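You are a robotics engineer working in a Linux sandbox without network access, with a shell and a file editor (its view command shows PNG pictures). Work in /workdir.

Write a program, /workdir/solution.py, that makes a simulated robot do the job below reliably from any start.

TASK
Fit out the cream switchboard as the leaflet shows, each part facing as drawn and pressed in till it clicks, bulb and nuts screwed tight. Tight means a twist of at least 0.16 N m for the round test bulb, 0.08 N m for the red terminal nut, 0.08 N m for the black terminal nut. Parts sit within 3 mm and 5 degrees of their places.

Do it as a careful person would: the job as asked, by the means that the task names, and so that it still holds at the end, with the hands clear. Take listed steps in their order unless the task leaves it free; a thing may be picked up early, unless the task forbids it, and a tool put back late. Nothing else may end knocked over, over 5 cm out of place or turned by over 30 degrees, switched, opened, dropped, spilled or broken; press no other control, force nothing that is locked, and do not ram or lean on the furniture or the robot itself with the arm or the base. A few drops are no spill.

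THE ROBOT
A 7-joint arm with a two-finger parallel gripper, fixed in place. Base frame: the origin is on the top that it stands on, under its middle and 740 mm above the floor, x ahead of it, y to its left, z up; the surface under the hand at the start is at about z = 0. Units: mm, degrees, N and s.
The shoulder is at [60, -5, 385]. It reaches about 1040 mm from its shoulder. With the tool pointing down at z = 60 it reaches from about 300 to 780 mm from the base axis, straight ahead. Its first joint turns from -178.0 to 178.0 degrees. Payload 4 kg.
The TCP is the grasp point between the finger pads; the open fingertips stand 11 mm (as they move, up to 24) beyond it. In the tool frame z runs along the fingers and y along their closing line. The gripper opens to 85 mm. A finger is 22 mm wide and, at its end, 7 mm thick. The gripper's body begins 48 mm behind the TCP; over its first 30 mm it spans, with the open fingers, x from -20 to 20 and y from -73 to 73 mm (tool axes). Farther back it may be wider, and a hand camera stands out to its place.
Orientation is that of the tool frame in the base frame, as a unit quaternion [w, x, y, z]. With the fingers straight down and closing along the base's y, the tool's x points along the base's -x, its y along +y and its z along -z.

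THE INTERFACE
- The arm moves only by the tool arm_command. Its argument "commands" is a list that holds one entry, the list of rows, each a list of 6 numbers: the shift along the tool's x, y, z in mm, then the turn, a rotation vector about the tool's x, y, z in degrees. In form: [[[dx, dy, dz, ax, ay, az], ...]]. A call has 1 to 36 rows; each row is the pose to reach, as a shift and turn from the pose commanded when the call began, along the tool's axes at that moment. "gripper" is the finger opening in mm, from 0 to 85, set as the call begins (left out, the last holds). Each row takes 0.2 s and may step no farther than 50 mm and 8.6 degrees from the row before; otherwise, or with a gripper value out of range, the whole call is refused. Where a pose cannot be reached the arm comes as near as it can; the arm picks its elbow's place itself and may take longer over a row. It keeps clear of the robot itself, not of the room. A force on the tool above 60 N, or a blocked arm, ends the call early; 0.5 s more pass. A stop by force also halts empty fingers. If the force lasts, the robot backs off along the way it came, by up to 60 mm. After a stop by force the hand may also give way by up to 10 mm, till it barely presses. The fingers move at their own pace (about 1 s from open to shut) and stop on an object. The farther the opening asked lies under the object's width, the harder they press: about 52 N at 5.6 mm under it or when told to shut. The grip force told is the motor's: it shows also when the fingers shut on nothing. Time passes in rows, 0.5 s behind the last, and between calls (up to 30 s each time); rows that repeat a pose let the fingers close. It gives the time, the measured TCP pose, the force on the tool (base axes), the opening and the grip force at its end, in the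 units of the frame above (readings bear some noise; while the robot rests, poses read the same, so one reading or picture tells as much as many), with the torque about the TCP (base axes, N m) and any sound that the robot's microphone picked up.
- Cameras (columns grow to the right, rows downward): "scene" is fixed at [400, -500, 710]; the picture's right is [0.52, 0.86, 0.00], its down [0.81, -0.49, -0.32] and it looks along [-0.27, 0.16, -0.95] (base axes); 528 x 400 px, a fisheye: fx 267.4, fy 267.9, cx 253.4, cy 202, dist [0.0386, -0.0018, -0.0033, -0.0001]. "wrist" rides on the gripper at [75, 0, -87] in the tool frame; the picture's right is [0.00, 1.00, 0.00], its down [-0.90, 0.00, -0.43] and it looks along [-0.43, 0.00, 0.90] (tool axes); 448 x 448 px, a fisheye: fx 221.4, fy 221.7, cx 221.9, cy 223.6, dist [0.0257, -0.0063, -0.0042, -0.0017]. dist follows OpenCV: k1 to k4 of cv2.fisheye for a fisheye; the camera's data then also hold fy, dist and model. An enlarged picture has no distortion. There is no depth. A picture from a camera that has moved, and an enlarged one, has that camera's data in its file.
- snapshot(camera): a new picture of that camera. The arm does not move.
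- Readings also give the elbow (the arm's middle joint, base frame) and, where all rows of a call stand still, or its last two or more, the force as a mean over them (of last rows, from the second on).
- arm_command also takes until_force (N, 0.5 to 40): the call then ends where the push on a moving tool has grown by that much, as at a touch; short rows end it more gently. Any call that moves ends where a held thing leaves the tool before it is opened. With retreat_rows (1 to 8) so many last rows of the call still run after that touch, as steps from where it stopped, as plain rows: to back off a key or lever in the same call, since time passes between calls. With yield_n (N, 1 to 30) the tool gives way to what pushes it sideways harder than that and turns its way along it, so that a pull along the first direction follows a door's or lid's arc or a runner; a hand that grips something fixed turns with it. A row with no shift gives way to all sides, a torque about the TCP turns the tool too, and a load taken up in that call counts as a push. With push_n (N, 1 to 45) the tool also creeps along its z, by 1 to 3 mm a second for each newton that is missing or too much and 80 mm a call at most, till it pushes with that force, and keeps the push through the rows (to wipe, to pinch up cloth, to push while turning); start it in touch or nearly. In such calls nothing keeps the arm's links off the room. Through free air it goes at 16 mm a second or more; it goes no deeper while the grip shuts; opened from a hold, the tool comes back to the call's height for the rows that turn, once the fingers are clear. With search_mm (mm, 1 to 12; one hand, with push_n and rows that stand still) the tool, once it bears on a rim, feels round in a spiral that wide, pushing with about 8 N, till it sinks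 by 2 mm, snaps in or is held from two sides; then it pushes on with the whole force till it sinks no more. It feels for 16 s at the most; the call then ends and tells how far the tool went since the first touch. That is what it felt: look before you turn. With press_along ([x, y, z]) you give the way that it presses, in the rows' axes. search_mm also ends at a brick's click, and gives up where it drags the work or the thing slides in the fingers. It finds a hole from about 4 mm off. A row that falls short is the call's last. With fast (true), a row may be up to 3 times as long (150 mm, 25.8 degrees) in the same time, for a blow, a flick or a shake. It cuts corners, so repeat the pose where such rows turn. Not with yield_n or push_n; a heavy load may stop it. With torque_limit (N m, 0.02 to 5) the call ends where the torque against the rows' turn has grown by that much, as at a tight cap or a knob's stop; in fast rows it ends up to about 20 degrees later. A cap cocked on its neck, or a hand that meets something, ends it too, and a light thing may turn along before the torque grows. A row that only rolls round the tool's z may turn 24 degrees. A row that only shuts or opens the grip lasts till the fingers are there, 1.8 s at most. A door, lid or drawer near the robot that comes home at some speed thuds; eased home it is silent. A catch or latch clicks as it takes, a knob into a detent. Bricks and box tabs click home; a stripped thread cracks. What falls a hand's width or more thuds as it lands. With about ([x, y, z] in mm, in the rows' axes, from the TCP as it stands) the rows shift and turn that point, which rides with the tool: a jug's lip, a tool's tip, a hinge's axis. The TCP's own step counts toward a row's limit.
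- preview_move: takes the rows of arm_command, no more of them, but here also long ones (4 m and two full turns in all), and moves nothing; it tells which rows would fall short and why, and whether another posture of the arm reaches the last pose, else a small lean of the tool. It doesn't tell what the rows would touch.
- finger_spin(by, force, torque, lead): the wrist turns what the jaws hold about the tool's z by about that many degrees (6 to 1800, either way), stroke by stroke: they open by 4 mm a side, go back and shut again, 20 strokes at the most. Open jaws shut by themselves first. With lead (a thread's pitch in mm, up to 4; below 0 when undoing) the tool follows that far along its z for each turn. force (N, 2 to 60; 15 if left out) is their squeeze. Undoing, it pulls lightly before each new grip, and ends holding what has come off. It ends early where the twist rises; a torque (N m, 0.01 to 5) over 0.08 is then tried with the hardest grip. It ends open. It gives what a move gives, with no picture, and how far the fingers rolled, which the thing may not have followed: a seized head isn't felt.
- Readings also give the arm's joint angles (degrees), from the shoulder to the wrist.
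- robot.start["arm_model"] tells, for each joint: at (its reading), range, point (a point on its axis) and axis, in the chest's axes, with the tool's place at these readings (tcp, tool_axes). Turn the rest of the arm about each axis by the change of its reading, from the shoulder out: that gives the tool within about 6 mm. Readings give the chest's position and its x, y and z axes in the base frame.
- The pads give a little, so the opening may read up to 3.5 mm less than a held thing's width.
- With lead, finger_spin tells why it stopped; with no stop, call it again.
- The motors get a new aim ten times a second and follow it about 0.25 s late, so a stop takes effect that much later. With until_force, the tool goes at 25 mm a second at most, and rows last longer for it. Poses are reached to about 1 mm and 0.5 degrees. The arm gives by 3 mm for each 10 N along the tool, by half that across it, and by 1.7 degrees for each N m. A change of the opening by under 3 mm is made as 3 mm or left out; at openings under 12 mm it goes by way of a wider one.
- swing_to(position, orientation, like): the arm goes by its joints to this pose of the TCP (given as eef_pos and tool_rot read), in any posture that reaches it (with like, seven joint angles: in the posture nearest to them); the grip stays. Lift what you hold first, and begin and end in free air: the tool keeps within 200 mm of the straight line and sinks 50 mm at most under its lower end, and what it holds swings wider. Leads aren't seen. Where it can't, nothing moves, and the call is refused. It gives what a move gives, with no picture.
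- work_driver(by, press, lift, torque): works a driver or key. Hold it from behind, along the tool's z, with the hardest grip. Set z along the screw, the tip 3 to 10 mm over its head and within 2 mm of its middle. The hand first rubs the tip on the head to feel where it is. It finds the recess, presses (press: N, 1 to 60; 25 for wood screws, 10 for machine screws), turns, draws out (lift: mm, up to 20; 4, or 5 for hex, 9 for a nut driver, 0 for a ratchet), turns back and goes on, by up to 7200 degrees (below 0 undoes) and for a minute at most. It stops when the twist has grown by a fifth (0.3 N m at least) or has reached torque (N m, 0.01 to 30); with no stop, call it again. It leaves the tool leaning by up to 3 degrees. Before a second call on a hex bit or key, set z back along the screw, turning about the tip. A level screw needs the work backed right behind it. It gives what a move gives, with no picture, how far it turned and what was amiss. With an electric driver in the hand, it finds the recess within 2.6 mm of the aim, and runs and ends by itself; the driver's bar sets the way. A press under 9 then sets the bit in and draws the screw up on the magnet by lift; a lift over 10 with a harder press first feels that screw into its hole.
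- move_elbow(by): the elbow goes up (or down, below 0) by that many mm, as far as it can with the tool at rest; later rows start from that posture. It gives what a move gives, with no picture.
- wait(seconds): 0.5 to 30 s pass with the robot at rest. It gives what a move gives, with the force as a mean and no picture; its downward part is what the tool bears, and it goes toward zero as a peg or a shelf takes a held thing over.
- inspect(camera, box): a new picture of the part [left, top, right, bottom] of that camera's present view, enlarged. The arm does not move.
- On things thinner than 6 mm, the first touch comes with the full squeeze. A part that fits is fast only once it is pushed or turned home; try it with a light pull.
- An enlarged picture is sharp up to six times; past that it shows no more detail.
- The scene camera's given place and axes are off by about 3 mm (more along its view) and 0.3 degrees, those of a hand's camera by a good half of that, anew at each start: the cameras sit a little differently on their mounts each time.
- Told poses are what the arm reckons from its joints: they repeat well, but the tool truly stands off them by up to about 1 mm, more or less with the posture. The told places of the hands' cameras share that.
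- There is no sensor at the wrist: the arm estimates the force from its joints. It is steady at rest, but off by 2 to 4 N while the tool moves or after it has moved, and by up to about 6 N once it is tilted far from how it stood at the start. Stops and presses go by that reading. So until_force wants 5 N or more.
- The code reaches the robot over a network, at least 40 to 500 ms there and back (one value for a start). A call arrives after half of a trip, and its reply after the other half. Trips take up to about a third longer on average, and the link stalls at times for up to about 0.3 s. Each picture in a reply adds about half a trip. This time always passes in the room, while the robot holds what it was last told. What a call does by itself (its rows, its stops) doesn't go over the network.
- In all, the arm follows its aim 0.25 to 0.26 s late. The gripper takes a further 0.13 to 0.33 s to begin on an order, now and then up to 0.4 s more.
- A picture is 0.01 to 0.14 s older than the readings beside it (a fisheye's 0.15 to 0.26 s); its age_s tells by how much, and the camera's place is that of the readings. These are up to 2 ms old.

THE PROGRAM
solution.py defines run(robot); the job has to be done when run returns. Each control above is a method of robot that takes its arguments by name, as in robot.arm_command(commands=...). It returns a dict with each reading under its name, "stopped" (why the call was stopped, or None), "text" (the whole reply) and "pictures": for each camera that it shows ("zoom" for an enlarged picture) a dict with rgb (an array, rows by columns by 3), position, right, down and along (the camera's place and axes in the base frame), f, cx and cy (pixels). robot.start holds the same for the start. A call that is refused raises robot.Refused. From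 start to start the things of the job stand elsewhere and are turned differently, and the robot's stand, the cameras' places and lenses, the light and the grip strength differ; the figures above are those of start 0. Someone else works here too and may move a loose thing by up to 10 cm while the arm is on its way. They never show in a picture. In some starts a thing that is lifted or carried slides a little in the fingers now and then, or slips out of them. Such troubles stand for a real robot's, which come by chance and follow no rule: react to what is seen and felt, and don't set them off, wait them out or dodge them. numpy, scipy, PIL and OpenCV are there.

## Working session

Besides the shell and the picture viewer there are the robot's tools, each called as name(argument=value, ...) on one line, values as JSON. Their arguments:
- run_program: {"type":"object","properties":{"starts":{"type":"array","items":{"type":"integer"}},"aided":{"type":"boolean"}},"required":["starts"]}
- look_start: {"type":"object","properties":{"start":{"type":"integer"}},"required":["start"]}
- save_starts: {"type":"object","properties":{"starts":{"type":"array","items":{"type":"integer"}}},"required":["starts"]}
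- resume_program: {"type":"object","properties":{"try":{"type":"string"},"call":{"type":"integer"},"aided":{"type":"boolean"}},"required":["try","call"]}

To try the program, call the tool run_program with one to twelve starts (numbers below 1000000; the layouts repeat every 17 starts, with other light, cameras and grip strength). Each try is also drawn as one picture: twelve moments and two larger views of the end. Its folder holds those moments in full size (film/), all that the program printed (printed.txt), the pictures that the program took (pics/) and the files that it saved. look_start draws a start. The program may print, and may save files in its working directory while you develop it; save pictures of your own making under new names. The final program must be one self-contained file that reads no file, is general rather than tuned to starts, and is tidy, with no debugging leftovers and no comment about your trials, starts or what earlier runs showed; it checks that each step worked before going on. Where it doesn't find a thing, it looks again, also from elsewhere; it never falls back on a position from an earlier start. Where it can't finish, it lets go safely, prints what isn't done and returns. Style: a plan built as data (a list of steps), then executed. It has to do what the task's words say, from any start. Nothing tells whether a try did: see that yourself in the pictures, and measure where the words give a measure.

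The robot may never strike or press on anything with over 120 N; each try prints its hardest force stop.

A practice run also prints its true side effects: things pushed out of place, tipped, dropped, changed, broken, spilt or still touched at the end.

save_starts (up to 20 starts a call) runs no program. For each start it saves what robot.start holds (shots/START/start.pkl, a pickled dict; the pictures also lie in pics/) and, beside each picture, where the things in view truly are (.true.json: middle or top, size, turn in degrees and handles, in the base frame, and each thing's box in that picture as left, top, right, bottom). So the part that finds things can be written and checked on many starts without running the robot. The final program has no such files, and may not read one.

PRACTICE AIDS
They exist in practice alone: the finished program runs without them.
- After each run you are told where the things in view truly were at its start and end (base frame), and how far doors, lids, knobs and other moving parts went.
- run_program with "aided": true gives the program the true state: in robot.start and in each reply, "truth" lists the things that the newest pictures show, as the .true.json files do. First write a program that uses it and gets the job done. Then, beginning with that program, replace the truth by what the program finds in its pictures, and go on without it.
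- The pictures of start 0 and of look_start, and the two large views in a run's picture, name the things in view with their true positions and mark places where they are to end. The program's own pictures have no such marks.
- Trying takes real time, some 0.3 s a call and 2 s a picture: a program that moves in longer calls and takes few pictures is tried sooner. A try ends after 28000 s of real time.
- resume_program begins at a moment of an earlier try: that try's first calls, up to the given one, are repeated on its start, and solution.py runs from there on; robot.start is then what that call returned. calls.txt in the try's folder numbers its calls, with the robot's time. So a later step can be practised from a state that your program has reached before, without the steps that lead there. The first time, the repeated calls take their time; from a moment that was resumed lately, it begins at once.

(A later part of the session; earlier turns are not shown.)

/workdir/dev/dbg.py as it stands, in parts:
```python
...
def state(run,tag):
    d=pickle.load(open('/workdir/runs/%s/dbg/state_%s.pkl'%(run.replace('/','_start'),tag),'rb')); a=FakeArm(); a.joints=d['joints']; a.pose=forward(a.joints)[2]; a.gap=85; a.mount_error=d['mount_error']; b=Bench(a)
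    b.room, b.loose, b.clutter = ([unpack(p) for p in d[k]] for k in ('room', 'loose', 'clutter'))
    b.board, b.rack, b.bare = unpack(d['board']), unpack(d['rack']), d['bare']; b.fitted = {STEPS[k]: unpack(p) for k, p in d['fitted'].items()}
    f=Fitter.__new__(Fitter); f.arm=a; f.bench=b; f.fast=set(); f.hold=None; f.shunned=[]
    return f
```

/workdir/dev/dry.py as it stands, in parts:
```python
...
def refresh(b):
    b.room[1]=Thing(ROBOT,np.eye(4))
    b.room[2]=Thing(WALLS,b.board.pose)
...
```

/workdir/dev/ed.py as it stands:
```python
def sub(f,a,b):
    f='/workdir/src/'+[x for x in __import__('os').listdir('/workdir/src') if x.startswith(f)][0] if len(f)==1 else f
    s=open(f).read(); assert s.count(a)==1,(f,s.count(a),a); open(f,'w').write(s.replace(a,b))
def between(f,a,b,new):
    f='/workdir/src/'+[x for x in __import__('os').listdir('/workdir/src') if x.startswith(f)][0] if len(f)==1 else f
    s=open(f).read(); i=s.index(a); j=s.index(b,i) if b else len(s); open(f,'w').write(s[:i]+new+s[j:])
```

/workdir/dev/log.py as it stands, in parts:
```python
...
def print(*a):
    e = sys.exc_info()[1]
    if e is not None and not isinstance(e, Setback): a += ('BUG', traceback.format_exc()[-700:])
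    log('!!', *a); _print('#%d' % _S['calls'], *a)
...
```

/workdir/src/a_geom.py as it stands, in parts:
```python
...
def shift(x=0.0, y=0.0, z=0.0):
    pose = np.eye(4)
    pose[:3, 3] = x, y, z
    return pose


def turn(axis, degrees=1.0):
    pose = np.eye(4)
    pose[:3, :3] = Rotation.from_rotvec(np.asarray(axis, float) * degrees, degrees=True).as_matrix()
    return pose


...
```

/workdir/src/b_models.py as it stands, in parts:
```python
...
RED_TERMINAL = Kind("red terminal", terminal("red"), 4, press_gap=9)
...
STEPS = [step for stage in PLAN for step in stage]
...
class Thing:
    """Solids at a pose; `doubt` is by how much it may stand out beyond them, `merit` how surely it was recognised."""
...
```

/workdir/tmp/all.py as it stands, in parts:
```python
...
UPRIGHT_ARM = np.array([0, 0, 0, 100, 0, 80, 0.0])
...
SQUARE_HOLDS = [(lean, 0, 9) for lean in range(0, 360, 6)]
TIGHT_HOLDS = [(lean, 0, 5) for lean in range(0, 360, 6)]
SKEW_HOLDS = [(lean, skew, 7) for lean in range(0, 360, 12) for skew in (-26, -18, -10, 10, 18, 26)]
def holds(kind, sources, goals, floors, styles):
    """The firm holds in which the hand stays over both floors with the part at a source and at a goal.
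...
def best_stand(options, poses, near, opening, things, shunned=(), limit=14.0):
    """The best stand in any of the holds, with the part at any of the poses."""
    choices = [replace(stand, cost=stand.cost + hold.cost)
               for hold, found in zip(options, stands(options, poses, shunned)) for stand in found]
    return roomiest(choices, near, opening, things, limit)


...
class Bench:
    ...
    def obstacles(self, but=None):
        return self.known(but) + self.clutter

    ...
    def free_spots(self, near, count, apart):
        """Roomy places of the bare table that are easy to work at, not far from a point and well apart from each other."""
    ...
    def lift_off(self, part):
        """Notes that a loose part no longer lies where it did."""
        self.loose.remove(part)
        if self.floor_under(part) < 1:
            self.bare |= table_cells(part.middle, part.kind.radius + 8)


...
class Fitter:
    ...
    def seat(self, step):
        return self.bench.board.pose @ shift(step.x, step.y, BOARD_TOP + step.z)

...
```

```bash
cd /workdir && cat src/a_geom.py src/b_models.py
```

```text
"""Fit out the cream switchboard as its leaflet shows.

The parts are known as sets of convex solids.  They are found and measured by fitting these models to enlarged
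pictures of the hand camera; grasps and arm paths are planned against what was seen.  Units: mm, degrees, N, s.
Board frame and part frames: x to the right and y to the far side as on the leaflet, z up, origin in the seating face.
"""
import functools
import itertools
from dataclasses import dataclass, replace
from operator import attrgetter

import cv2
import numpy as np
from scipy.spatial import ConvexHull
from scipy.spatial.transform import Rotation

# ---------------------------------------------------------------------------------------------------------------------
# Poses, solids and cameras
# ---------------------------------------------------------------------------------------------------------------------

X, Y, Z = np.eye(3)


def unit(v):
    return v / np.maximum(np.linalg.norm(v, axis=-1, keepdims=True), 1e-12)


def shift(x=0.0, y=0.0, z=0.0):
    pose = np.eye(4)
    pose[:3, 3] = x, y, z
    return pose


def turn(axis, degrees=1.0):
    pose = np.eye(4)
    pose[:3, :3] = Rotation.from_rotvec(np.asarray(axis, float) * degrees, degrees=True).as_matrix()
    return pose


def frame(x, y, z, origin):
    pose = np.eye(4)
    pose[:3] = np.column_stack([x, y, z, origin])
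    return pose


def inverse(pose):
    back = np.swapaxes(pose, -1, -2).copy()
    back[..., 3, :3] = 0
    back[..., :3, 3] = -np.einsum("...ji,...j->...i", pose[..., :3, :3], pose[..., :3, 3])
    return back


def apply(pose, points):
    """The points under one pose or under a stack of poses."""
    points = np.asarray(points, float)
    origin = pose[..., :3, 3]
    return points @ np.swapaxes(pose[..., :3, :3], -1, -2) + (origin[..., None, :] if points.ndim > 1 else origin)


def rotvec(pose):
    return Rotation.from_matrix(pose[:3, :3]).as_rotvec(degrees=True)


def heading(pose):
    return np.degrees(np.arctan2(pose[1, 0], pose[0, 0]))


def angle(a, b):
    return np.degrees(np.arccos(np.clip(unit(a) @ unit(b), -1, 1)))


def moved(pose, twist, pivot):
    """The pose shifted by twist[:3] and turned by twist[3:] about the pivot."""
    return shift(*(pivot + twist[:3])) @ turn(twist[3:]) @ shift(*-pivot) @ pose


class Solid:
    """The convex hull of some points, grown by a bevel radius."""

    def __init__(self, paint, points, bevel=0.0):
        self.paint, self.points, self.bevel = paint, np.asarray(points, float), bevel
        planes = ConvexHull(self.points).equations
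        self.planes = planes[np.unique(planes.round(4), axis=0, return_index=True)[1]] - [0, 0, 0, bevel]
        self.low, self.high = self.points.min(0) - bevel, self.points.max(0) + bevel
        self.thickness = (self.high - self.low).min()

    def placed(self, pose):
        return Solid(self.paint, apply(pose, self.points), self.bevel)

    def entry(self, eye, rays):
        """For each ray from the eye: the multiple of it at which it enters (inf if never)."""
        entry = np.full(len(rays), np.inf)
        middle = (self.low + self.high) / 2 - eye
        near = middle @ middle - (unit(rays) @ middle) ** 2 < np.sum((self.high - self.low) ** 2) / 4
        slope = rays[near] @ self.planes[:, :3].T
        reach = -(self.planes[:, :3] @ eye + self.planes[:, 3]) / np.where(np.abs(slope) < 1e-12, 1e-12, slope)
        enter = np.where(slope < 0, reach, 0).max(1)
        leave = np.where(slope >= 0, reach, np.inf).min(1)
        entry[near] = np.where(enter < leave, enter, np.inf)
        return entry


def block(paint, width, length, z0, z1, bevel=0.0, at=(0, 0)):
    half = np.array([width, length, z1 - z0]) / 2 - bevel
    corners = np.array(list(itertools.product((-1, 1), repeat=3))) * half
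    return Solid(paint, corners + [*at, (z0 + z1) / 2], bevel)


def lathe(paint, profile, at=(0, 0), sides=24):
    """A round solid from (diameter, height) pairs."""
    around = np.linspace(0, 2 * np.pi, sides, endpoint=False)
    grow = 1 / (1 + np.cos(np.pi / sides))
    return Solid(paint, [[at[0] + grow * d * np.cos(a), at[1] + grow * d * np.sin(a), z] for d, z in profile for a in around])


def rod(paint, diameter, z0, z1, at=(0, 0)):
    return lathe(paint, [(diameter, z0), (diameter, z1)], at)


def cast(solids, eye, rays, skipped=-1):
    """For each ray: where it first meets a solid but its skipped one (as a multiple of it), and which (-1 for none)."""
    entries = np.array([solid.entry(eye, rays) for solid in solids] + [np.full(len(rays), np.inf)])
    entries[skipped, np.arange(len(rays))] = np.inf
    first = entries.min(0)
    return first, np.where(np.isfinite(first), entries.argmin(0), -1)


class View:
    """An enlarged picture: a pinhole camera whose pose has the axes right, down and along."""

    def __init__(self, picture, pose):
        self.pose, self.f, self.centre = pose, picture["f"], np.array([picture["cx"], picture["cy"]])
        self.rgb = np.asarray(picture["rgb"], np.float32)
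        self.smooth = cv2.GaussianBlur(self.rgb, (0, 0), 0.8)
        self.size = np.array(self.rgb.shape[1::-1])

    @property
    def eye(self):
        return self.pose[:3, 3]

    def project(self, points):
        local = (points - self.eye) @ self.pose[:3, :3]
        return self.centre + self.f * local[..., :2] / np.maximum(local[..., 2:], 1e-3)

    def rays(self, pixels):
        flat = (pixels - self.centre) / self.f
        return np.concatenate([flat, np.ones_like(flat[..., :1])], -1) @ self.pose[:3, :3].T

    def shows(self, pixels, margin=2):
        return np.all((pixels >= margin) & (pixels <= self.size - 1 - margin), -1)

    def scale(self, point):
        """Pixels per mm at the point."""
        return self.f / max((point - self.eye) @ self.pose[:3, 2], 1.0)


def sample(image, pixels):
    """Bilinear values of the image at an array of (column, row) pairs."""
    flat = pixels.reshape(-1, 2).astype(np.float32)
    padded = np.zeros((-(-max(len(flat), 1) // 1024) * 1024, 2), np.float32)
    padded[:len(flat)] = flat
    values = cv2.remap(image, padded.reshape(-1, 1024, 2), None, cv2.INTER_LINEAR, borderMode=cv2.BORDER_REPLICATE)
    return values.reshape((-1,) + image.shape[2:])[:len(flat)].reshape(pixels.shape[:-1] + image.shape[2:])


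# ---------------------------------------------------------------------------------------------------------------------
# The things of the job
# ---------------------------------------------------------------------------------------------------------------------

def peg(paint, width, length, depth=14.0):
    """The chamfered body under a part's plate."""
    levels = ((0, 0), (0, 2 - depth), (1.3, -depth))
    return Solid(paint, [[sx * (width / 2 - inset), sy * (length / 2 - inset), z]
                         for inset, z in levels for sx in (-1, 1) for sy in (-1, 1)])


def screws(z, places):
    return [lathe("steel", [(4.4, z), (2.5, z + 0.6)], at, 12) for at in places]


def cap(diameter, middle, top, lowest=0.0):
    """The profile of an ellipsoid from the latitude `lowest` up."""
    latitudes = np.radians(np.linspace(lowest, 84, 8))
    return list(zip(diameter * np.cos(latitudes), middle + (top - middle) * np.sin(latitudes)))


def rocker(paint, width, length, mark, mark_width):
    tilted = shift(z=15.6) @ turn(X, 7)
    return [block(paint, width, length, -7, 0, 1.2).placed(tilted),
            block(mark, mark_width, 6, 0, 0.1, at=(0, 8.4)).placed(tilted)]


def module(paint, width):
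    """Plate, body and screws of a part of the front row."""
    return [block(paint, width, 54, 0, 11, 2), peg("grey", width - 6, 44), *screws(11, [(0, -21.8), (0, 21.8)])]


def socket(paint):
    holes = [rod("hole", d, 16, 16.05, at) for d, at in zip((7.8, 5.8, 5.8), PINS)]
    return [block(paint, 50, 50, 0, 16), peg("grey", 42, 42), *holes, *screws(16, [(-19, 12), (19, 12)])]


def terminal(paint):
    return [block(paint, 20, 20, 0, 10, 2), peg("grey", 14, 14), rod("brass", 5.4, 10, 22)]


def nut(paint):
    return [lathe(paint, [(18.3, 3.9), (18.3, 18.3)], sides=12).placed(turn(Z, 15)), rod(paint, 16.5, 18.3, 19.6),
            rod("brass", 14.8, 0, 3.9), rod("hole", 5, -0.05, 0)]


@dataclass
class Grip:
    """Two opposite faces for the pads: `axes` has the closing line as y; `patch` samples the faces, as (x, z)."""
    axes: np.ndarray
    width: float
    patch: np.ndarray
    cost: float = 0.0


def lattice(low, high, pitch):
    lines = [np.linspace(a, b, int(np.ceil((b - a) / pitch)) + 1) for a, b in zip(low, high)]
    return np.stack(np.meshgrid(*lines, indexing="ij"), -1).reshape(-1, len(lines))


def flat_grips(plate):
    width, length, height = plate.high - plate.low
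    inset = plate.bevel
    return [Grip(turn(Z, spin), across, lattice((inset - along / 2, inset), (along / 2 - inset, height - inset), 1.0))
            for spin, across, along in ((0, length, width), (90, width, length))]


def round_grips(diameter, z0, z1, spins=(0,)):
    return [Grip(turn(Z, spin), diameter, lattice((-1, z0), (1, z1), 1.0)) for spin in spins]


def end_grip(low, high):
    """From top to bottom; it serves to take a part that lies on its side out of a tight corner."""
    return Grip(shift(z=(low + high) / 2) @ turn(X, 90), high - low, lattice((-3, -3), (3, 3), 1.0), 2.5)


@dataclass(eq=False)
class Kind:
    """A sort of thing.

    It looks the same after a turn by 360 / `folds` degrees and meets the mouth of its seat `entry` mm above home.
    Fingertips `press_gap` apart bear on firm places of its top.  One with a `pitch` screws on, up to `torque`.
    """
    name: str
    solids: list
    folds: int = 1
    grips: list = None
    entry: float = 14.0
    press_gap: float = 0.0
    pitch: float = 0.0
    torque: float = 0.0
    lean: float = 0.0
    rests: list = None

    def __post_init__(self):
        self.spins = np.array([turn(Z, 360 * k / self.folds) for k in range(self.folds)])
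        self.corners = np.concatenate([(solid.points + solid.bevel * way) for solid in self.solids
                                       for way in (np.vstack([np.eye(3), -np.eye(3)]) if solid.bevel else [0])])
        self.middle = (self.corners.min(0) + self.corners.max(0)) / 2
        self.radius = np.linalg.norm(self.corners - self.middle, axis=1).max()
        ends = [] if self.lean else [end_grip(self.corners[:, 2].min(), self.corners[:, 2].max())]
        self.grips = (self.grips or flat_grips(self.solids[0])) + ends
        ups = []
        for way in [Z, -Z] + [apply(turn(np.cross(side, Z), self.lean), side) for side in (X, -X, Y, -Y)]:
            if all(np.abs(apply(self.spins, way) - up).max(1).min() > 0.01 for up in ups):
                ups.append(way)
        self.rests = self.rests or [self.resting(up) for up in ups]

    def resting(self, up):
        """Its pose on a level top, with the direction `up` upward and its middle over the origin."""
        side = unit(np.cross(up, Z)) if abs(up[2]) < 0.999 else X
        rest = inverse(frame(side, np.cross(up, side), up, self.middle))
        return shift(z=-apply(rest, self.corners)[:, 2].min()) @ rest


PINS = ((0, 12.5), (-9.5, -9.5), (9.5, -9.5))
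ROUND = 12

REGULATOR = Kind("fan regulator", [block("silver", 50, 50, 0, 12, 2), peg("grey", 42, 42), rod("steel", 6, 12, 23),
                                   block("blue", 26, 5, 12, 12.1, at=(0, -20))], press_gap=24)
BLACK_SOCKET = Kind("black socket", socket("black"), press_gap=30)
WHITE_SOCKET = Kind("white socket", socket("white"), press_gap=30)
HOLDER = Kind("bulb holder", [block("brown", 50, 50, 0, 9, 2), peg("grey", 42, 42), rod("hole", 29, 29.5, 29.55),
                              lathe("brown", [(38, 9), (38, 28.5), (36, 29.5)]),
                              *screws(9, itertools.product((-19, 19), repeat=2))], 4, press_gap=25)
BLACK_TERMINAL = Kind("black terminal", terminal("black"), 4, press_gap=9)
RED_TERMINAL = Kind("red terminal", terminal("red"), 4, press_gap=9)
PIANO = Kind("piano switch", module("white", 23) + rocker("white", 14.6, 28.3, "red", 11), press_gap=35)
PILOT = Kind("pilot lamp", module("black", 23) + [lathe("orange", [(14, 11)] + cap(14, 12.5, 19))], 2, press_gap=24)
FUSE_BASE = Kind("fuse base", [block("white", 30, 58, 0, 14), peg("white", 24, 44), block("shade", 15.2, 37.2, 14, 14.05),
                               *screws(14, [(0, -24.4), (0, 24.4)])], 2, press_gap=38)
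MAIN = Kind("main switch", module("black", 36) + rocker("red", 28, 30.5, "white", 24), press_gap=37)
NIGHT_LAMP = Kind("night lamp", [block("white", 40, 44, 0, 18, 4), lathe("green", [(31.5, 18)] + cap(32.3, 22.8, 36)),
                                 block("black", 18, 3.2, 18, 18.5, at=(0, -18.4)),
                                 *[lathe("brass", [(d, 0), (d, -13), (d - 2, -14)], at, 12) for d, at in zip((7, 4.6, 4.6), PINS)]])
BULB = Kind("test bulb", [lathe("white", [(26.2, 3.6)] + cap(45.2, 30.5, 53.2, -24)), rod("white", 26.2, 0, 3.6),
                          lathe("steel", [(26, 0), (26, -15.4), (17.2, -18.8)])],
            ROUND, round_grips(45, 28.5, 32.5), entry=16.5, pitch=3.6, torque=0.35, lean=12)
BLACK_NUT = Kind("black nut", nut("black"), ROUND, round_grips(18, 5, 17.5), entry=12, pitch=1.0, torque=0.2)
RED_NUT = Kind("red nut", nut("red"), ROUND, round_grips(18, 5, 17.5), entry=12, pitch=1.0, torque=0.2)
KNOB = Kind("regulator knob", [lathe("blue", [(23.6, 0), (24.8, 15.3), (21.7, 17.7)]), rod("hole", 6.5, -0.05, 0),
                               block("white", 1.8, 9, 17.7, 17.8, at=(0, 6))],
            grips=round_grips(23.8, 1, 15.5, range(0, 180, 36)), entry=11)
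CARRIER = Kind("fuse carrier", [block("white", 20, 46, 0, 17, 3), peg("brass", 14, 36, 10), block("blue", 10, 22, 17, 17.1)],
               2, entry=10, press_gap=16)


@dataclass(eq=False)
class Step:
    """One part of the leaflet: where its seat is on the board, and the size of its cut-out if it goes into one."""
    kind: Kind
    x: float
    y: float
    z: float = 0.0
    cutout: tuple = None


# The leaflet's pictures 2, 3 and 4 in turn.  The tall bulb of picture 4 comes last, so that the hand can turn the nuts.
PLAN = [
    [Step(REGULATOR, 122, 40, cutout=(43.2, 43.2)),
     Step(BLACK_SOCKET, 58, 40, cutout=(43.2, 43.2)),
     Step(WHITE_SOCKET, -6, 40, cutout=(43.2, 43.2)),
     Step(HOLDER, -72, 40, cutout=(43.2, 43.2)),
     Step(BLACK_TERMINAL, -135, 16, cutout=(15.2, 15.2)),
     Step(RED_TERMINAL, -135, 66, cutout=(15.2, 15.2))],
    [Step(PIANO, 127, -54, cutout=(18.2, 45.2)),
     Step(PIANO, 89, -54, cutout=(18.2, 45.2)),
     Step(PIANO, 51, -54, cutout=(18.2, 45.2)),
     Step(PIANO, 13, -54, cutout=(18.2, 45.2)),
     Step(PILOT, -27, -54, cutout=(18.2, 45.2)),
     Step(FUSE_BASE, -71, -54, cutout=(25.2, 45.2)),
     Step(MAIN, -122, -54, cutout=(31.2, 45.2))],
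    [Step(KNOB, 122, 40, 12),
     Step(CARRIER, -71, -54, 14),
     Step(NIGHT_LAMP, -6, 40, 16),
     Step(BLACK_NUT, -135, 16, 10),
     Step(RED_NUT, -135, 66, 10)],
    [Step(BULB, -72, 40, 31.8)],
]
STEPS = [step for stage in PLAN for step in stage]
KINDS = list(dict.fromkeys(step.kind for step in STEPS))

BOARD_TOP = 45.0
RACK_TOP = 22.5
BULB_POCKET = shift(-75, 0, RACK_TOP + 4.7)
BOARD = Kind("switchboard", [block("cream", 320, 190, 0, BOARD_TOP), block("steel", 366, 22, 0, 5),
                             *[block("hole", *step.cutout, BOARD_TOP, BOARD_TOP + 0.05, at=(step.x, step.y))
                               for step in STEPS if step.cutout]], rests=[np.eye(4)])
RACK = Kind("rack", [block("wood", 220, 55, 0, RACK_TOP), rod("hole", 27.5, RACK_TOP, RACK_TOP + 0.05, (-75, 0)),
                     *[block("hole", width, length, RACK_TOP, RACK_TOP + 0.05, at=(x, 0))
                       for x, width, length in ((-20, 15.2, 15.2), (25, 15.2, 15.2), (80, 27.2, 28))]], rests=[np.eye(4)])
LEAFLET = Kind("leaflet", [block("white", 420, 302, -2, 0, at=(0, 151)).placed(turn(X, 60.3))], rests=[np.eye(4)])
LEAFLET_STAND = [Solid("stand", [[x, y, z] for x in (-212, 212) for y, z in ((-8, 0), (-8, 10), (146, 268), (158, 268), (200, 0))])]
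ROBOT = [block("robot", 206, 350, 72, 101, at=(18, 45)), rod("robot", 218, 0, 73), rod("robot", 104, 0, 430, (60, 0)),
         rod("robot", 90, 72, 125, (-52, 170)), rod("robot", 46, 72, 900, (-52, 170)), rod("robot", 116, 680, 900, (-15, 155))]
TABLE = [block("table", 4000, 4000, -100, 0)]
WALLS = [block("wall", 4000, 400, -100, 2000, at=(0, 660)), *[block("wall", 400, 4000, -100, 2000, at=(x, 0)) for x in (-940, 1000)]]


@dataclass(eq=False)
class Thing:
    """Solids at a pose; `doubt` is by how much it may stand out beyond them, `merit` how surely it was recognised."""
    solids: list
    pose: np.ndarray
    doubt: float = 0.0
    kind: Kind = None
    merit: float = 0.0

    def __post_init__(self):
        low, high = np.min([s.low for s in self.solids], 0), np.max([s.high for s in self.solids], 0)
        self.centre, self.half = (low + high) / 2, (high - low) / 2

    @property
    def middle(self):
        return self.pose[:3, :3] @ self.centre + self.pose[:3, 3]

    @property
    def corners(self):
        return apply(self.pose, self.kind.corners)

    def bulk(self):
        return [solid for solid in self.solids if solid.thickness > 1]

    def bounds(self):
        middle, half = self.middle, np.abs(self.pose[:3, :3]) @ self.half + self.doubt
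        return middle - half, middle + half


def finger_tip(gap):
    """How far the fingertips stand beyond the TCP."""
    return np.sqrt(57.5 ** 2 - (gap / 2 - 5.7) ** 2) - 33


def prism(half_width, outline):
    return Solid("hand", [[x, y, z] for x in (-half_width, half_width) for y, z in outline])


def finger_solids(gap):
    """Pad, claw, inner link and outer links of both fingers, in the tool frame."""
    y, z = gap / 2, finger_tip(gap)
    knee = apply(turn(Z, 0.54 * (85 - gap) - 6.8), 31.7 * X)[:2] + (30.6, -83.5)
    finger = [prism(11, [(y, z), (y + 7, z), (y + 7, z - 38), (y, z - 38)]),
              prism(7.5, [(y + 7, z - 6), (y + 11.5, z - 6), (y + 13.8, z - 12), (y + 14.5, z - 42), (y + 7, z - 42)]),
              prism(14.5, [(y + 1, z - 38), (y + 13, z - 38), (y + 30, z - 45), (y + 31, z - 55), (y + 1, z - 50)]),
              prism(19, [(y + 1, z - 59), (y + 13, z - 55), (20, -82), (7, -80)]),
              prism(14.5, [(y + 20, z - 50), (y + 31, z - 48), knee + (7, 1), knee + (2, -7), (30, -90)])]
    return finger + [solid.placed(turn(Z, 180)) for solid in finger]


PALM = [prism(12, [(-21, -47), (21, -47), (-42, -82), (42, -82), (-42, -101), (42, -101)]),
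        rod("hand", 78, -215, -100), rod("hand", 100, -355, -215), block("hand", 28, 40, -121, -83, at=(-44, 0))]
CAMERA_MOUNT = [block("hand", 27, 27, -26, 1).placed(shift(75, 0, -87) @ turn(Y, -25.5)),
                block("hand", 40, 12, -127, -103, at=(55, 0)), block("hand", 55, 92, -174, -134, at=(62, 0))]
```

```bash
cd /workdir/dev && cat t17.py t18.py dry.py log.py mk.sh lg.sh
```

```text
from dry import *
import cProfile,pstats
f=state('032/16','explored'); refresh(f.bench); b=f.bench
for s in STEPS[:5]:
    p=[q for q in b.loose if q.kind is s.kind][0]; b.lift_off(p); b.fitted[s]=Thing(s.kind.solids,f.seat(s),0,s.kind)
part=[q for q in b.loose if q.kind is RED_TERMINAL][0]; print(part.pose.round(2))
print([s[:2] for s in b.free_spots(part.middle,4,70)],[s[:2] for s in b.free_spots(part.middle,6,170)])
import dry
cnt=dict(c=0,r=0,rn=0)
G=plan_carry.__globals__; _c,_r=G['crowding'],G['routes']
def c(*a): cnt['c']+=1; return _c(*a)
def r(*a):
    cnt['r']+=1; x=next(_r(*a),None)
    if x is None: cnt['rn']+=1
    else: yield x
G['crowding'],G['routes']=c,r
t0=time.process_time()
for goals,floor,sup in f.halfway_places(part):
    t1=time.process_time(); k=f.plan(part,goals,floor,SQUARE_HOLDS); print(len(goals),'gen %.1f plan %.1f'%(t1-t0,time.process_time()-t1),cnt,k and (k.put.part[:3,3].round(),k.put.part[:3,2].round(1))); t0=time.process_time()
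    if k: break
part.pose=k.put.part
for goals,floor,sup in f.halfway_places(part):
    t1=time.process_time(); k=f.plan(part,goals,floor,SQUARE_HOLDS); print(len(goals),'gen %.1f plan %.1f'%(t1-t0,time.process_time()-t1),cnt,k and (k.put.part[:3,3].round(),k.put.part[:3,2].round(1))); t0=time.process_time()
    if k: break
cProfile.run('next(iter([promising(part.kind,np.array([shift(430,210,0)@turn(Z,y)@part.kind.rests[2] for y in range(0,360,30)]),goals,b.obstacles(part))]))','/workdir/tmp/prof')
pstats.Stats('/workdir/tmp/prof').sort_stats('tottime').print_stats(8)
from dry import *
f=state('032/16','explored'); refresh(f.bench); b=f.bench
for s in STEPS[:5]:
    p=[q for q in b.loose if q.kind is s.kind][0]; b.lift_off(p); b.fitted[s]=Thing(s.kind.solids,f.seat(s),0,s.kind)
part=[q for q in b.loose if q.kind is RED_TERMINAL][0]; kind=part.kind
wide=b.free_spots(part.middle,6,170); things=b.obstacles(part)
def poses(rest, spots): return np.array([shift(*spot) @ turn(Z, yaw) @ rest for spot in spots for yaw in range(0, 360, 30)])
standing=poses(kind.rests[0],wide); lying=poses(kind.rests[2],wide)
options = holds(kind, lying[0] @ kind.spins, standing, (0, 0), SQUARE_HOLDS); t0=time.process_time()
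for h in options[:24]:
    p=best_stand([h], standing, UPRIGHT_ARM, h.release, things); print(round(h.cost,1),h.tool[:3,2].round(2),h.tool[:3,0].round(1),h.tool[:3,3].round(),p and (round(p.cost,1),p.part[:2,3]))
print(len(options),time.process_time()-t0)
# offline dry run of the planner: dry.py RUN/START [tag]
from dbg import *
np.set_printoptions(suppress=True)
STAT=[]
def refresh(b):
    b.room[1]=Thing(ROBOT,np.eye(4))
    b.room[2]=Thing(WALLS,b.board.pose)
def dry(f,verbose=True):
    b=f.bench; a=f.arm; tl=lambda T: round(angle(T[:3,2],-Z)); out=[]
    b.find_rack=lambda:None
    def go(joints,cloud,what):
        t0=time.process_time(); r=next(routes(a.joints,joints,cloud,b.obstacles(),ALL_LEVELS),None); dt=time.process_time()-t0
        if r is None: pickle.dump((a.joints,joints,cloud,[(t.kind.name if t.kind else [(s.paint, s.points, s.bevel) for s in t.solids], t.pose, t.doubt, t.merit) for t in b.obstacles()]),open('/workdir/tmp/noroute_%s_%d.pkl'%(sys.argv[1].replace('/','_'),len(out)),'wb')); a.joints=joints; return '%s nNone %.1fs'%(what,dt)
        ch=np.vstack([a.joints,r]); L=np.abs(np.diff(ch,axis=0)).max(1).sum(); P=apply(inverse(b.board.pose),forward(np.concatenate([np.linspace(p,q,5) for p,q in zip(ch,ch[1:])]))[2][:,:3,3])
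        if what=='carry': STAT.append((P[:,2].max(),P[:,0].max(),P[:,1].min(),np.linalg.norm(np.diff(P,axis=0),axis=1).sum(),L))
        a.joints=joints; return '%s n%d %d° z%d %.1fs'%(what,len(r),L,P[:,2].max(),dt)
    def pick(part,carry):
        s=('SLANT ' if carry.pick.way[0] else '')+go(carry.pick.joints,hand_balls(carry.hold.opening),'to'); b.lift_off(part); b.held=replace(part,pose=inverse(carry.hold.tool)); f.hold=carry.hold
        s+=' | '+go(carry.put.joints,np.concatenate([hand_balls(round(carry.hold.width)),balls(b.held.corners,3)]),'carry')
        out.append('   %s at %s: w%.0f hold %.1f pick %.1f (%d) put %.1f (%d) %s'%(part.kind.name,part.middle.round()[:2],carry.hold.width,carry.hold.cost,carry.pick.cost,tl(carry.pick.tool),carry.put.cost,tl(carry.put.tool),s)); return True
    def set_down(stand,support): b.loose.append(replace(b.held,pose=stand.part,doubt=2.0)); b.held=None; out[-1]+=' -> %s r%d'%(stand.part[:2,3].round(),int(np.argmax([(apply(b.loose[-1].kind.spins,r[2,:3])@stand.part[2,:3]).max() for r in b.loose[-1].kind.rests])))
    def insert(step,stand): b.fitted[step]=replace(b.held,pose=stand.part,doubt=0.); b.held=None; out[-1]+=' -> seat'
    f.pick,f.set_down,f.insert=pick,set_down,insert
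    def find(kind):
        p=[q for q in b.loose if q.kind is kind]
        if not p: raise LookupError('none')
        return p
    f.find=find
    moves=0; fails=[]
    for step in STEPS:
        if step in b.fitted: continue
        for k in range(5):
            t0=time.process_time()
            try: f.move(step)
            except (Setback,LookupError) as e: out.append('   FAIL %s %s'%(step.kind.name,e)); fails.append(step.kind.name); break
            finally:
                out[-1]+=' (%.0fs)'%(time.process_time()-t0)
                if verbose or 'nNone' in out[-1] or 'SLANT' in out[-1] or 'FAIL' in out[-1]: print(out[-1],flush=True)
            moves+=1
            if step in b.fitted: break
        else: fails.append(step.kind.name+' loops')
    S=np.array(STAT); print(sys.argv[1],'moves',moves,'fails',fails,'cpu %.0f'%time.process_time(),'z',np.percentile(S[:,0],[50,90,100]).round(),'xmax %.0f ymin %.0f len %.0f deg %.0f'%(S[:,1].max(),S[:,2].min(),S[:,3].sum(),S[:,4].sum()))
if __name__=='__main__':
    f=state(sys.argv[1],sys.argv[2] if len(sys.argv)>2 else 'explored'); refresh(f.bench); dry(f,not os.environ.get('Q'))


# ---- dev logging ----
import pickle, os, sys, time, traceback
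_print = print
np.set_printoptions(suppress=True)
_S = dict(n=0, arm=None, fit=None, calls=0)
_LOG = open('log.txt', 'w', buffering=1)
os.makedirs('dbg', exist_ok=True)
def log(*a):
    t = _S['arm'].reply['t'] if _S['arm'] else 0
    _print('%6.0f #%d' % (t, _S['calls']), *a, file=_LOG)
def print(*a):
    e = sys.exc_info()[1]
    if e is not None and not isinstance(e, Setback): a += ('BUG', traceback.format_exc()[-700:])
    log('!!', *a); _print('#%d' % _S['calls'], *a)
_ALL = {k.name: k for k in KINDS + [BOARD, RACK, LEAFLET]}
def pack(t):
    return (t.kind.name if t.kind else [(s.paint, s.points, s.bevel) for s in t.solids], t.pose, t.doubt, t.merit)
def unpack(p):
    k = _ALL[p[0]] if isinstance(p[0], str) else None
    return Thing(k.solids if k else [Solid(*s) for s in p[0]], p[1], p[2], k, p[3])
def dump(tag, view, others, things, extra=None, text=''):
    _S['n'] += 1; name = 'dbg/%03d_%s' % (_S['n'], tag.replace(' ', '_'))
    pickle.dump(dict(rgb=view.rgb.astype(np.uint8), f=view.f, cx=view.centre[0], cy=view.centre[1], pose=view.pose, others=[pack(t) for t in others],
                     things=[pack(t) for t in things], extra=extra, text=text), open(name + '.pkl', 'wb'))
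    log(name, text)
def rest_of(t):
    return int(np.argmax([(apply(t.kind.spins, r[2, :3]) @ t.pose[2, :3]).max() for r in t.kind.rests]))
def mtext(m): return '%s r%d %s p%.2f e%.2f s%.2f x%.2f %s' % (m.thing.kind.name, rest_of(m.thing), m.thing.middle.round(1), m.paint, m.edges, m.shown, m.spill, 'ok' if m.good else 'BAD')
def diff(a, b, axes=np.eye(4)):
    d = min((b @ s for s in a.kind.spins), key=lambda p: np.linalg.norm(rotvec(inverse(p) @ a.pose)))
    R = axes[:3, :3]
    return '%s %s' % (((apply(a.pose, a.kind.middle) - apply(d, a.kind.middle)) @ R).round(1), (rotvec(a.pose @ inverse(d)) @ R).round(1))
_recognise, _confirm, _mih, _mis, _plan_carry = recognise, confirm, measure_in_hand, measure_in_seat, plan_carry
def recognise(view, others, spot, kinds):
    m = _recognise(view, others, spot, kinds); dump('rec', view, others, [m.thing], spot, mtext(m)); return m
def confirm(part, view, others, doubts):
    m = _confirm(part, view, others, doubts); dump('confirm ' + part.kind.name, view, others, [part, m.thing], doubts, mtext(m) + ' d ' + diff(m.thing, part.pose)); return m
def measure_in_hand(part, tool, view, others):
    p, s = _mih(part, tool, view, others); dump('hand ' + part.kind.name, view, others, [part, p], tool, 'e%.2f d(tool) %s gap %.1f' % (s, diff(p, part.pose, tool), _S['arm'].gap)); return p, s
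def measure_in_seat(part, view, others):
    h, s = _mis(part, view, others); dump('seat ' + part.kind.name, view, others, [part, replace(part, pose=shift(z=h) @ part.pose)], None, 'e%.2f h %.1f' % (s, h)); return h, s
def plan_carry(kind, pose, goals, *a, **k):
    t0 = time.process_time(); c = _plan_carry(kind, pose, goals, *a, **k); tl = lambda T: round(angle(T[:3, 2], -Z))
    log('plan', kind.name, len(goals), 'none' if not c else 'w%.0f hold %.1f pick %.1f (%d) put %.1f (%d) at %s' % (c.hold.width, c.hold.cost, c.pick.cost, tl(c.pick.tool), c.put.cost, tl(c.put.tool), c.put.part[:3, 3].round()), '%.1fs' % (time.process_time() - t0))
    return c
def wrap(cls, name, before=None, after=None):
    f = getattr(cls, name)
    def g(self, *a, **k):
        if before: before(self, *a, **k)
        r = f(self, *a, **k)
        if after: after(self, r, *a, **k)
        return r
    setattr(cls, name, g)
class Counting:
    def __init__(self, robot): self._r = robot
    def __getattr__(self, name):
        f = getattr(self._r, name)
        if name in ('start', 'Refused'): return f
        def g(**k):
            _S['calls'] += 1
            try: r = f(**k)
            except self._r.Refused as e:
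                _S['calls'] -= 1; log('   REFUSED', name, _S['arm'].joints.round(), np.round(k.get('like', 0)), str(e)[:60]); raise
            if r.get('stopped') or r.get('heard') or name == 'finger_spin' or 'push_n' in k:
                log('  ', name, {a: b for a, b in k.items() if a in ('push_n', 'search_mm', 'until_force', 'by')}, r['eef_pos'], 'F', r['wrist_force'], 'gap', r['finger_gap'], 'heard', r.get('heard'), '|', (r.get('stopped') or '').replace('the force on the tool changed by as much as was asked; the commanded pose now lies on the row', 'FORCE')[:170],
                    {a: b for a, b in r.items() if a not in _KEYS and not a.startswith('stopped')})
            return r
        return g
_KEYS = ('heard', 'text', 't', 'eef_pos', 'tool_rot', 'wrist_force', 'torque', 'finger_gap', 'finger_force', 'joint angles', 'elbow', 'pictures', 'truth', 'chest position', 'chest axes', 'mean force', "joints allow a turn about the tool's z of")
def save_state(f, tag):
    b = f.bench
    pickle.dump(dict(calls=_S['calls'], room=[pack(t) for t in b.room], board=pack(b.board), rack=b.rack and pack(b.rack), fitted={STEPS.index(s): pack(t) for s, t in b.fitted.items()},
                     loose=[pack(t) for t in b.loose], clutter=[pack(t) for t in b.clutter], bare=b.bare, fast=[STEPS.index(s) for s in f.fast], mount_error=f.arm.mount_error, joints=f.arm.joints), open('dbg/state_%s.pkl' % tag, 'wb'))
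def load_state(f, path):
    d = pickle.load(open(path, 'rb')); b = f.bench
    b.room, b.loose, b.clutter = ([unpack(p) for p in d[k]] for k in ('room', 'loose', 'clutter'))
    b.board, b.rack, b.bare = unpack(d['board']), unpack(d['rack']), d['bare']
    b.fitted = {STEPS[k]: unpack(p) for k, p in d['fitted'].items()}; f.fast = {STEPS[k] for k in d['fast']}; f.arm.mount_error = d['mount_error']; _S['calls'] += d['calls']
def _begin(self, robot): _S['fit'] = self
wrap(Fitter, '__init__', _begin)
wrap(Arm, '__init__', None, lambda self, r, robot: _S.update(arm=self))
wrap(Fitter, 'fit', lambda self, step: (log('=====', STEPS.index(step), step.kind.name), save_state(self, '%02d' % STEPS.index(step))))
wrap(Bench, 'locate', None, lambda self, t, kind, *a: log('located', kind.name, t.pose[:3, 3].round(1), round(heading(t.pose), 1), 'merit %.2f' % t.merit))
_best_match = best_match
def best_match(patch, things):
    m = _best_match(patch, things)
    if m.thing.kind not in KINDS: log('  big', mtext(m), round(heading(m.thing.pose), 1))
    return m
wrap(Bench, 'calibrate', None, lambda self, r: log('calibrated', self.board.pose[:3, 3].round(2), round(heading(self.board.pose), 2), self.arm.mount_error[:3, 3].round(2), rotvec(self.arm.mount_error).round(2)))
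wrap(Bench, 'survey', lambda self, spot, **k: log('survey', spot.round()))
_look_down = Bench.look_down
def _logged_look_down(self, spot, *a, **k):
    try: _look_down(self, spot, *a, **k)
    except Setback as e: log('   NOLOOK', spot.round(), a, e); raise
Bench.look_down = _logged_look_down
wrap(Bench, 'sort_out', lambda self, patches, *a: [dump('tile', p.view, p.others, []) for p in patches])
wrap(Bench, 'explore', None, lambda self, r: (log('explored', sorted((t.kind.name, rest_of(t), round(float(t.merit), 2)) for t in self.loose), 'clutter', [t.middle.round().tolist() for t in self.clutter]), save_state(_S['fit'], 'explored'),
     (lambda have, want: have != want and print('census: missing', [n for n in set(want) for _ in range(want.count(n) - have.count(n))], 'extra', [n for n in set(have) for _ in range(have.count(n) - want.count(n))]))(sorted(t.kind.name for t in self.loose), sorted(s.kind.name for s in STEPS))))
wrap(Bench, 'travel', None, lambda self, r, j: log('  travel to', self.arm.pose[:3, 3].round(), self.arm.joints.round()))
wrap(Fitter, 'sight_goal', None, lambda self, g, goal, support: log('  goal shift', (g - goal)[:3, 3].round(2), rotvec(g @ inverse(goal)).round(2)))
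_sight = Bench.sight
def _dumped_sight(self, points, but=None):
    v, o = _sight(self, points, but)
    if but is self.board and but is not None: dump('board', v, o, [self.board])
    return v, o
Bench.sight = _dumped_sight
wrap(Fitter, 'bring', None, lambda self, r, *a: log('  target', r[1][:3, 3].round(1), 'at', self.arm.pose[:3, 3].round(1), 'rot', rotvec(inverse(r[1]) @ self.arm.pose).round(1)))
wrap(Fitter, 'press_with_fingertips', lambda self, step: print('fingertips', step.kind.name))
wrap(Fitter, 'screw_anew', lambda self, step: print('screw anew', step.kind.name))
_run = run
def run(robot):
    try:
        _run(Counting(robot))
    except Exception:
        print(traceback.format_exc()[-900:])
    log('end; cpu %.0f' % time.process_time())
#!/bin/bash
cd /workdir; cat src/*.py "$@" > solution.py; python3 -c "import ast;ast.parse(open('solution.py').read())"
#!/bin/bash
# lg.sh RUN/START from to [extra egrep -v]
d=/workdir/runs/${1/\//_start}
grep -v -E "_tile|_rec |_board |${4:-zzzz}" $d/log.txt | sed -e "s/heard None | stopped in row .*FORCE.*/touch/; s/arm_command //; s/ {}$//; s/heard None//; s/dbg\///; s/{'until_force': /uf/; s/{'push_n': /push/" | awk -v a=$2 -v b=$3 '$1>=a && $1<=b' | tr -s ' ' | cut -c1-${W:-170}
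```

```bash
cd /workdir/dev && export OMP_NUM_THREADS=1 OPENBLAS_NUM_THREADS=1 && cat > t18.py <<'E'
from dry import *
f=state('032/16','explored'); refresh(f.bench); b=f.bench
for s in STEPS[:5]:
    p=[q for q in b.loose if q.kind is s.kind][0]; b.lift_off(p); b.fitted[s]=Thing(s.kind.solids,f.seat(s),0,s.kind)
part=[q for q in b.loose if q.kind is RED_TERMINAL][0]; kind=part.kind
wide=b.free_spots(part.middle,6,170); things=b.obstacles(part); print([w[:2] for w in wide])
def poses(rest, spots): return np.array([shift(*spot) @ turn(Z, yaw) @ rest for spot in spots for yaw in range(0, 360, 30)])
standing=poses(kind.rests[0],wide); lying=poses(kind.rests[2],wide)
options = holds(kind, lying[0] @ kind.spins, standing, (0, 0), SQUARE_HOLDS); t0=time.process_time()
L=(lying[:,None]@kind.spins).reshape(-1,4,4)
for h in options[:40]:
    p=best_stand([h], standing, UPRIGHT_ARM, h.release, things); q=best_stand([h], L, UPRIGHT_ARM, h.opening, things); print(round(h.cost,1),h.tool[:3,2].round(2),h.tool[:3,0].round(1),h.tool[:3,3].round(),p and (round(p.cost,1),p.part[:2,3]), q and (round(q.cost,1),q.part[:2,3].round()))
print(len(options),time.process_time()-t0)
E
python3 t18.py
```

```text
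[array([290., 400.]), array([430., 210.]), array([ 90., 370.]), array([ 330., -210.]), array([ 140., -330.]), array([520., 450.])]
2.4 [-0.41  0.   -0.91] [-0.9  0.   0.4] [13.  0. 22.] (np.float64(3.2), array([520., 450.])) None
2.4 [-0.41  0.   -0.91] [ 0.9  0.  -0.4] [13.  0. 22.] (np.float64(2.9), array([ 330., -210.])) None
2.3 [-0.41  0.   -0.91] [-0.9  0.   0.4] [13.  0. 19.] (np.float64(3.4), array([520., 450.])) None
2.3 [-0.41  0.   -0.91] [ 0.9  0.  -0.4] [13.  0. 19.] (np.float64(3.1), array([ 330., -210.])) None
2.7 [-0.5   0.   -0.87] [-0.9  0.   0.5] [15.  0. 23.] (np.float64(3.7), array([520., 450.])) None
2.7 [-0.5   0.   -0.87] [ 0.9  0.  -0.5] [15.  0. 23.] (np.float64(3.4), array([ 330., -210.])) (np.float64(5.8), array([ 143., -332.]))
2.3 [-0.5   0.   -0.87] [-0.9  0.   0.5] [14.  0. 20.] (np.float64(3.5), array([520., 450.])) None
2.3 [-0.5   0.   -0.87] [ 0.9  0.  -0.5] [14.  0. 20.] (np.float64(3.2), array([ 330., -210.])) (np.float64(5.7), array([ 144., -330.]))
2.8 [-0.59  0.   -0.81] [-0.8  0.   0.6] [16.  0. 22.] (np.float64(3.9), array([520., 450.])) None
2.8 [-0.59  0.   -0.81] [ 0.8  0.  -0.6] [16.  0. 22.] (np.float64(3.6), array([ 140., -330.])) (np.float64(5.7), array([522., 453.]))
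2.3 [-0.59  0.   -0.81] [-0.8  0.   0.6] [16.  0. 19.] (np.float64(3.7), array([520., 450.])) None
2.3 [-0.59  0.   -0.81] [ 0.8  0.  -0.6] [16.  0. 19.] (np.float64(3.4), array([ 140., -330.])) (np.float64(5.3), array([522., 453.]))
2.3 [-0.67  0.   -0.74] [-0.7  0.   0.7] [17.  0. 17.] (np.float64(4.1), array([520., 450.])) (np.float64(4.7), array([ 136., -330.]))
2.3 [-0.67  0.   -0.74] [ 0.7  0.  -0.7] [17.  0. 17.] (np.float64(3.8), array([ 140., -330.])) (np.float64(5.1), array([522., 453.]))
2.6 [-0.67  0.   -0.74] [-0.7  0.   0.7] [18.  0. 20.] (np.float64(4.0), array([520., 450.])) (np.float64(4.8), array([ 86., 370.]))
2.6 [-0.67  0.   -0.74] [ 0.7  0.  -0.7] [18.  0. 20.] (np.float64(3.7), array([ 140., -330.])) (np.float64(5.2), array([522., 453.]))
2.3 [-0.74  0.   -0.67] [-0.7  0.   0.7] [18.  0. 15.] (np.float64(4.5), array([520., 450.])) (np.float64(4.4), array([ 136., -330.]))
2.3 [-0.74  0.   -0.67] [ 0.7  0.  -0.7] [18.  0. 15.] (np.float64(4.1), array([ 90., 370.])) (np.float64(4.8), array([523., 452.]))
2.6 [-0.74  0.   -0.67] [-0.7  0.   0.7] [19.  0. 19.] (np.float64(4.2), array([520., 450.])) (np.float64(4.6), array([ 136., -330.]))
2.6 [-0.74  0.   -0.67] [ 0.7  0.  -0.7] [19.  0. 19.] (np.float64(3.8), array([ 140., -330.])) (np.float64(5.0), array([522., 453.]))
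2.3 [-0.81  0.   -0.59] [-0.6  0.   0.8] [19.  0. 14.] (np.float64(4.6), array([520., 450.])) (np.float64(4.2), array([ 136., -330.]))
2.3 [-0.81  0.   -0.59] [ 0.6  0.  -0.8] [19.  0. 14.] (np.float64(9.0), array([ 90., 370.])) (np.float64(4.6), array([523., 452.]))
2.5 [-0.81  0.   -0.59] [-0.6  0.   0.8] [19.  0. 19.] (np.float64(4.3), array([520., 450.])) (np.float64(4.5), array([ 136., -330.]))
2.5 [-0.81  0.   -0.59] [ 0.6  0.  -0.8] [19.  0. 19.] (np.float64(4.3), array([ 90., 370.])) (np.float64(4.8), array([523., 452.]))
2.5 [-0.87  0.   -0.5 ] [-0.5  0.   0.9] [21.  0. 17.] (np.float64(4.6), array([ 140., -330.])) (np.float64(4.0), array([ 327., -212.]))
2.5 [-0.87  0.   -0.5 ] [ 0.5  0.  -0.9] [21.  0. 17.] None (np.float64(4.3), array([520., 454.]))
2.2 [-0.87  0.   -0.5 ] [-0.5  0.   0.9] [20.  0. 13.] (np.float64(4.8), array([ 140., -330.])) (np.float64(4.1), array([ 327., -212.]))
2.2 [-0.87  0.   -0.5 ] [ 0.5  0.  -0.9] [20.  0. 13.] None (np.float64(4.4), array([520., 454.]))
2.1 [-0.91  0.   -0.41] [-0.4  0.   0.9] [20.  0. 13.] (np.float64(5.5), array([ 140., -330.])) (np.float64(3.8), array([ 327., -212.]))
2.1 [-0.91  0.   -0.41] [ 0.4  0.  -0.9] [20.  0. 13.] None (np.float64(4.0), array([524., 450.]))
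2.6 [-0.91  0.   -0.41] [-0.4  0.   0.9] [22.  0. 15.] (np.float64(5.4), array([ 140., -330.])) (np.float64(3.6), array([ 327., -212.]))
2.6 [-0.91  0.   -0.41] [ 0.4  0.  -0.9] [22.  0. 15.] None (np.float64(3.9), array([524., 450.]))
2.1 [ 0.91  0.   -0.41] [-0.4  0.  -0.9] [-20.   0.  13.] None (np.float64(4.0), array([524., 450.]))
2.1 [ 0.91  0.   -0.41] [0.4 0.  0.9] [-20.   0.  13.] (np.float64(5.5), array([ 140., -330.])) (np.float64(3.8), array([ 327., -212.]))
2.6 [ 0.91  0.   -0.41] [-0.4  0.  -0.9] [-22.   0.  15.] None (np.float64(3.9), array([524., 450.]))
2.6 [ 0.91  0.   -0.41] [0.4 0.  0.9] [-22.   0.  15.] (np.float64(5.4), array([ 140., -330.])) (np.float64(3.6), array([ 327., -212.]))
2.2 [ 0.87  0.   -0.5 ] [-0.5  0.  -0.9] [-20.   0.  13.] None (np.float64(4.4), array([520., 454.]))
2.2 [ 0.87  0.   -0.5 ] [0.5 0.  0.9] [-20.   0.  13.] (np.float64(4.8), array([ 140., -330.])) (np.float64(4.1), array([ 327., -212.]))
2.5 [ 0.87  0.   -0.5 ] [-0.5  0.  -0.9] [-21.   0.  17.] None (np.float64(4.3), array([520., 454.]))
2.5 [ 0.87  0.   -0.5 ] [0.5 0.  0.9] [-21.   0.  17.] (np.float64(4.6), array([ 140., -330.])) (np.float64(4.0), array([ 327., -212.]))
128 6.704145703
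```

```bash
cd /workdir/dev && export OMP_NUM_THREADS=1 OPENBLAS_NUM_THREADS=1 && python3 - <<'E'
from ed import *
sub('d','''    options = holds(kind, lying[0] @ kind.spins, standing, (0, 0), SQUARE_HOLDS)
    puts = [best_stand([hold], standing, UPRIGHT_ARM, hold.release, things) for hold in options]
    options = sorted((replace(hold, cost=put.cost) for hold, put in zip(options, puts) if put), key=attrgetter("cost"))[:8]
''','''    options = holds(kind, lying[0] @ kind.spins, standing, (0, 0), DIAGONAL_HOLDS)
    puts = [best_stand([hold], standing, UPRIGHT_ARM, hold.release, things) for hold in options]
    options = [replace(hold, cost=put.cost) for hold, put in zip(options, puts) if put]
''')
sub('d','''TIGHT_HOLDS = ''','''DIAGONAL_HOLDS = [(lean, 0, 9) for lean in range(45, 360, 90)]
TIGHT_HOLDS = ''')
E
./mk.sh dev/log.py; python3 t17.py 2>&1 | head -20
```

```text
[[  0.    -0.26  -0.97 414.79]
 [ -0.     0.97  -0.26 277.15]
 [  1.     0.     0.    10.  ]
 [  0.     0.     0.     1.  ]]
[array([290., 400.]), array([430., 210.]), array([ 90., 370.]), array([ 20., 380.])] [array([290., 400.]), array([430., 210.]), array([ 90., 370.]), array([ 330., -210.]), array([ 140., -330.]), array([520., 450.])]
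48 gen 0.2 plan 0.6 {'c': 448, 'r': 0, 'rn': 0} None
72 gen 0.0 plan 0.7 {'c': 1052, 'r': 0, 'rn': 0} None
34 gen 3.6 plan 0.5 {'c': 2722, 'r': 3, 'rn': 0} (array([293., 402.,  10.]), array([-0.9, -0.5,  0. ]))
48 gen 0.2 plan 2.7 {'c': 3863, 'r': 10, 'rn': 0} (array([-20., 430.,  14.]), array([0., 0., 1.]))
Fri Jan  1 20:25:15 2027    /workdir/tmp/prof

         477751 function calls in 1.129 seconds

   Ordered by: internal time
   List reduced from 185 to 8 due to restriction <8>

   ncalls  tottime  percall  cumtime  percall filename:lineno(function)
     1792    0.419    0.000    0.919    0.001 /workdir/tmp/all.py:897(clearance)
    53760    0.213    0.000    0.321    0.000 /workdir/tmp/all.py:389(bounds)
    53760    0.108    0.000    0.108    0.000 /workdir/tmp/all.py:378(middle)
```

```bash
cd /workdir && mkdir -p tmp/src_034 && cp src/*.py tmp/src_034/ && dev/mk.sh dev/log.py
```

```text
(no output)
```

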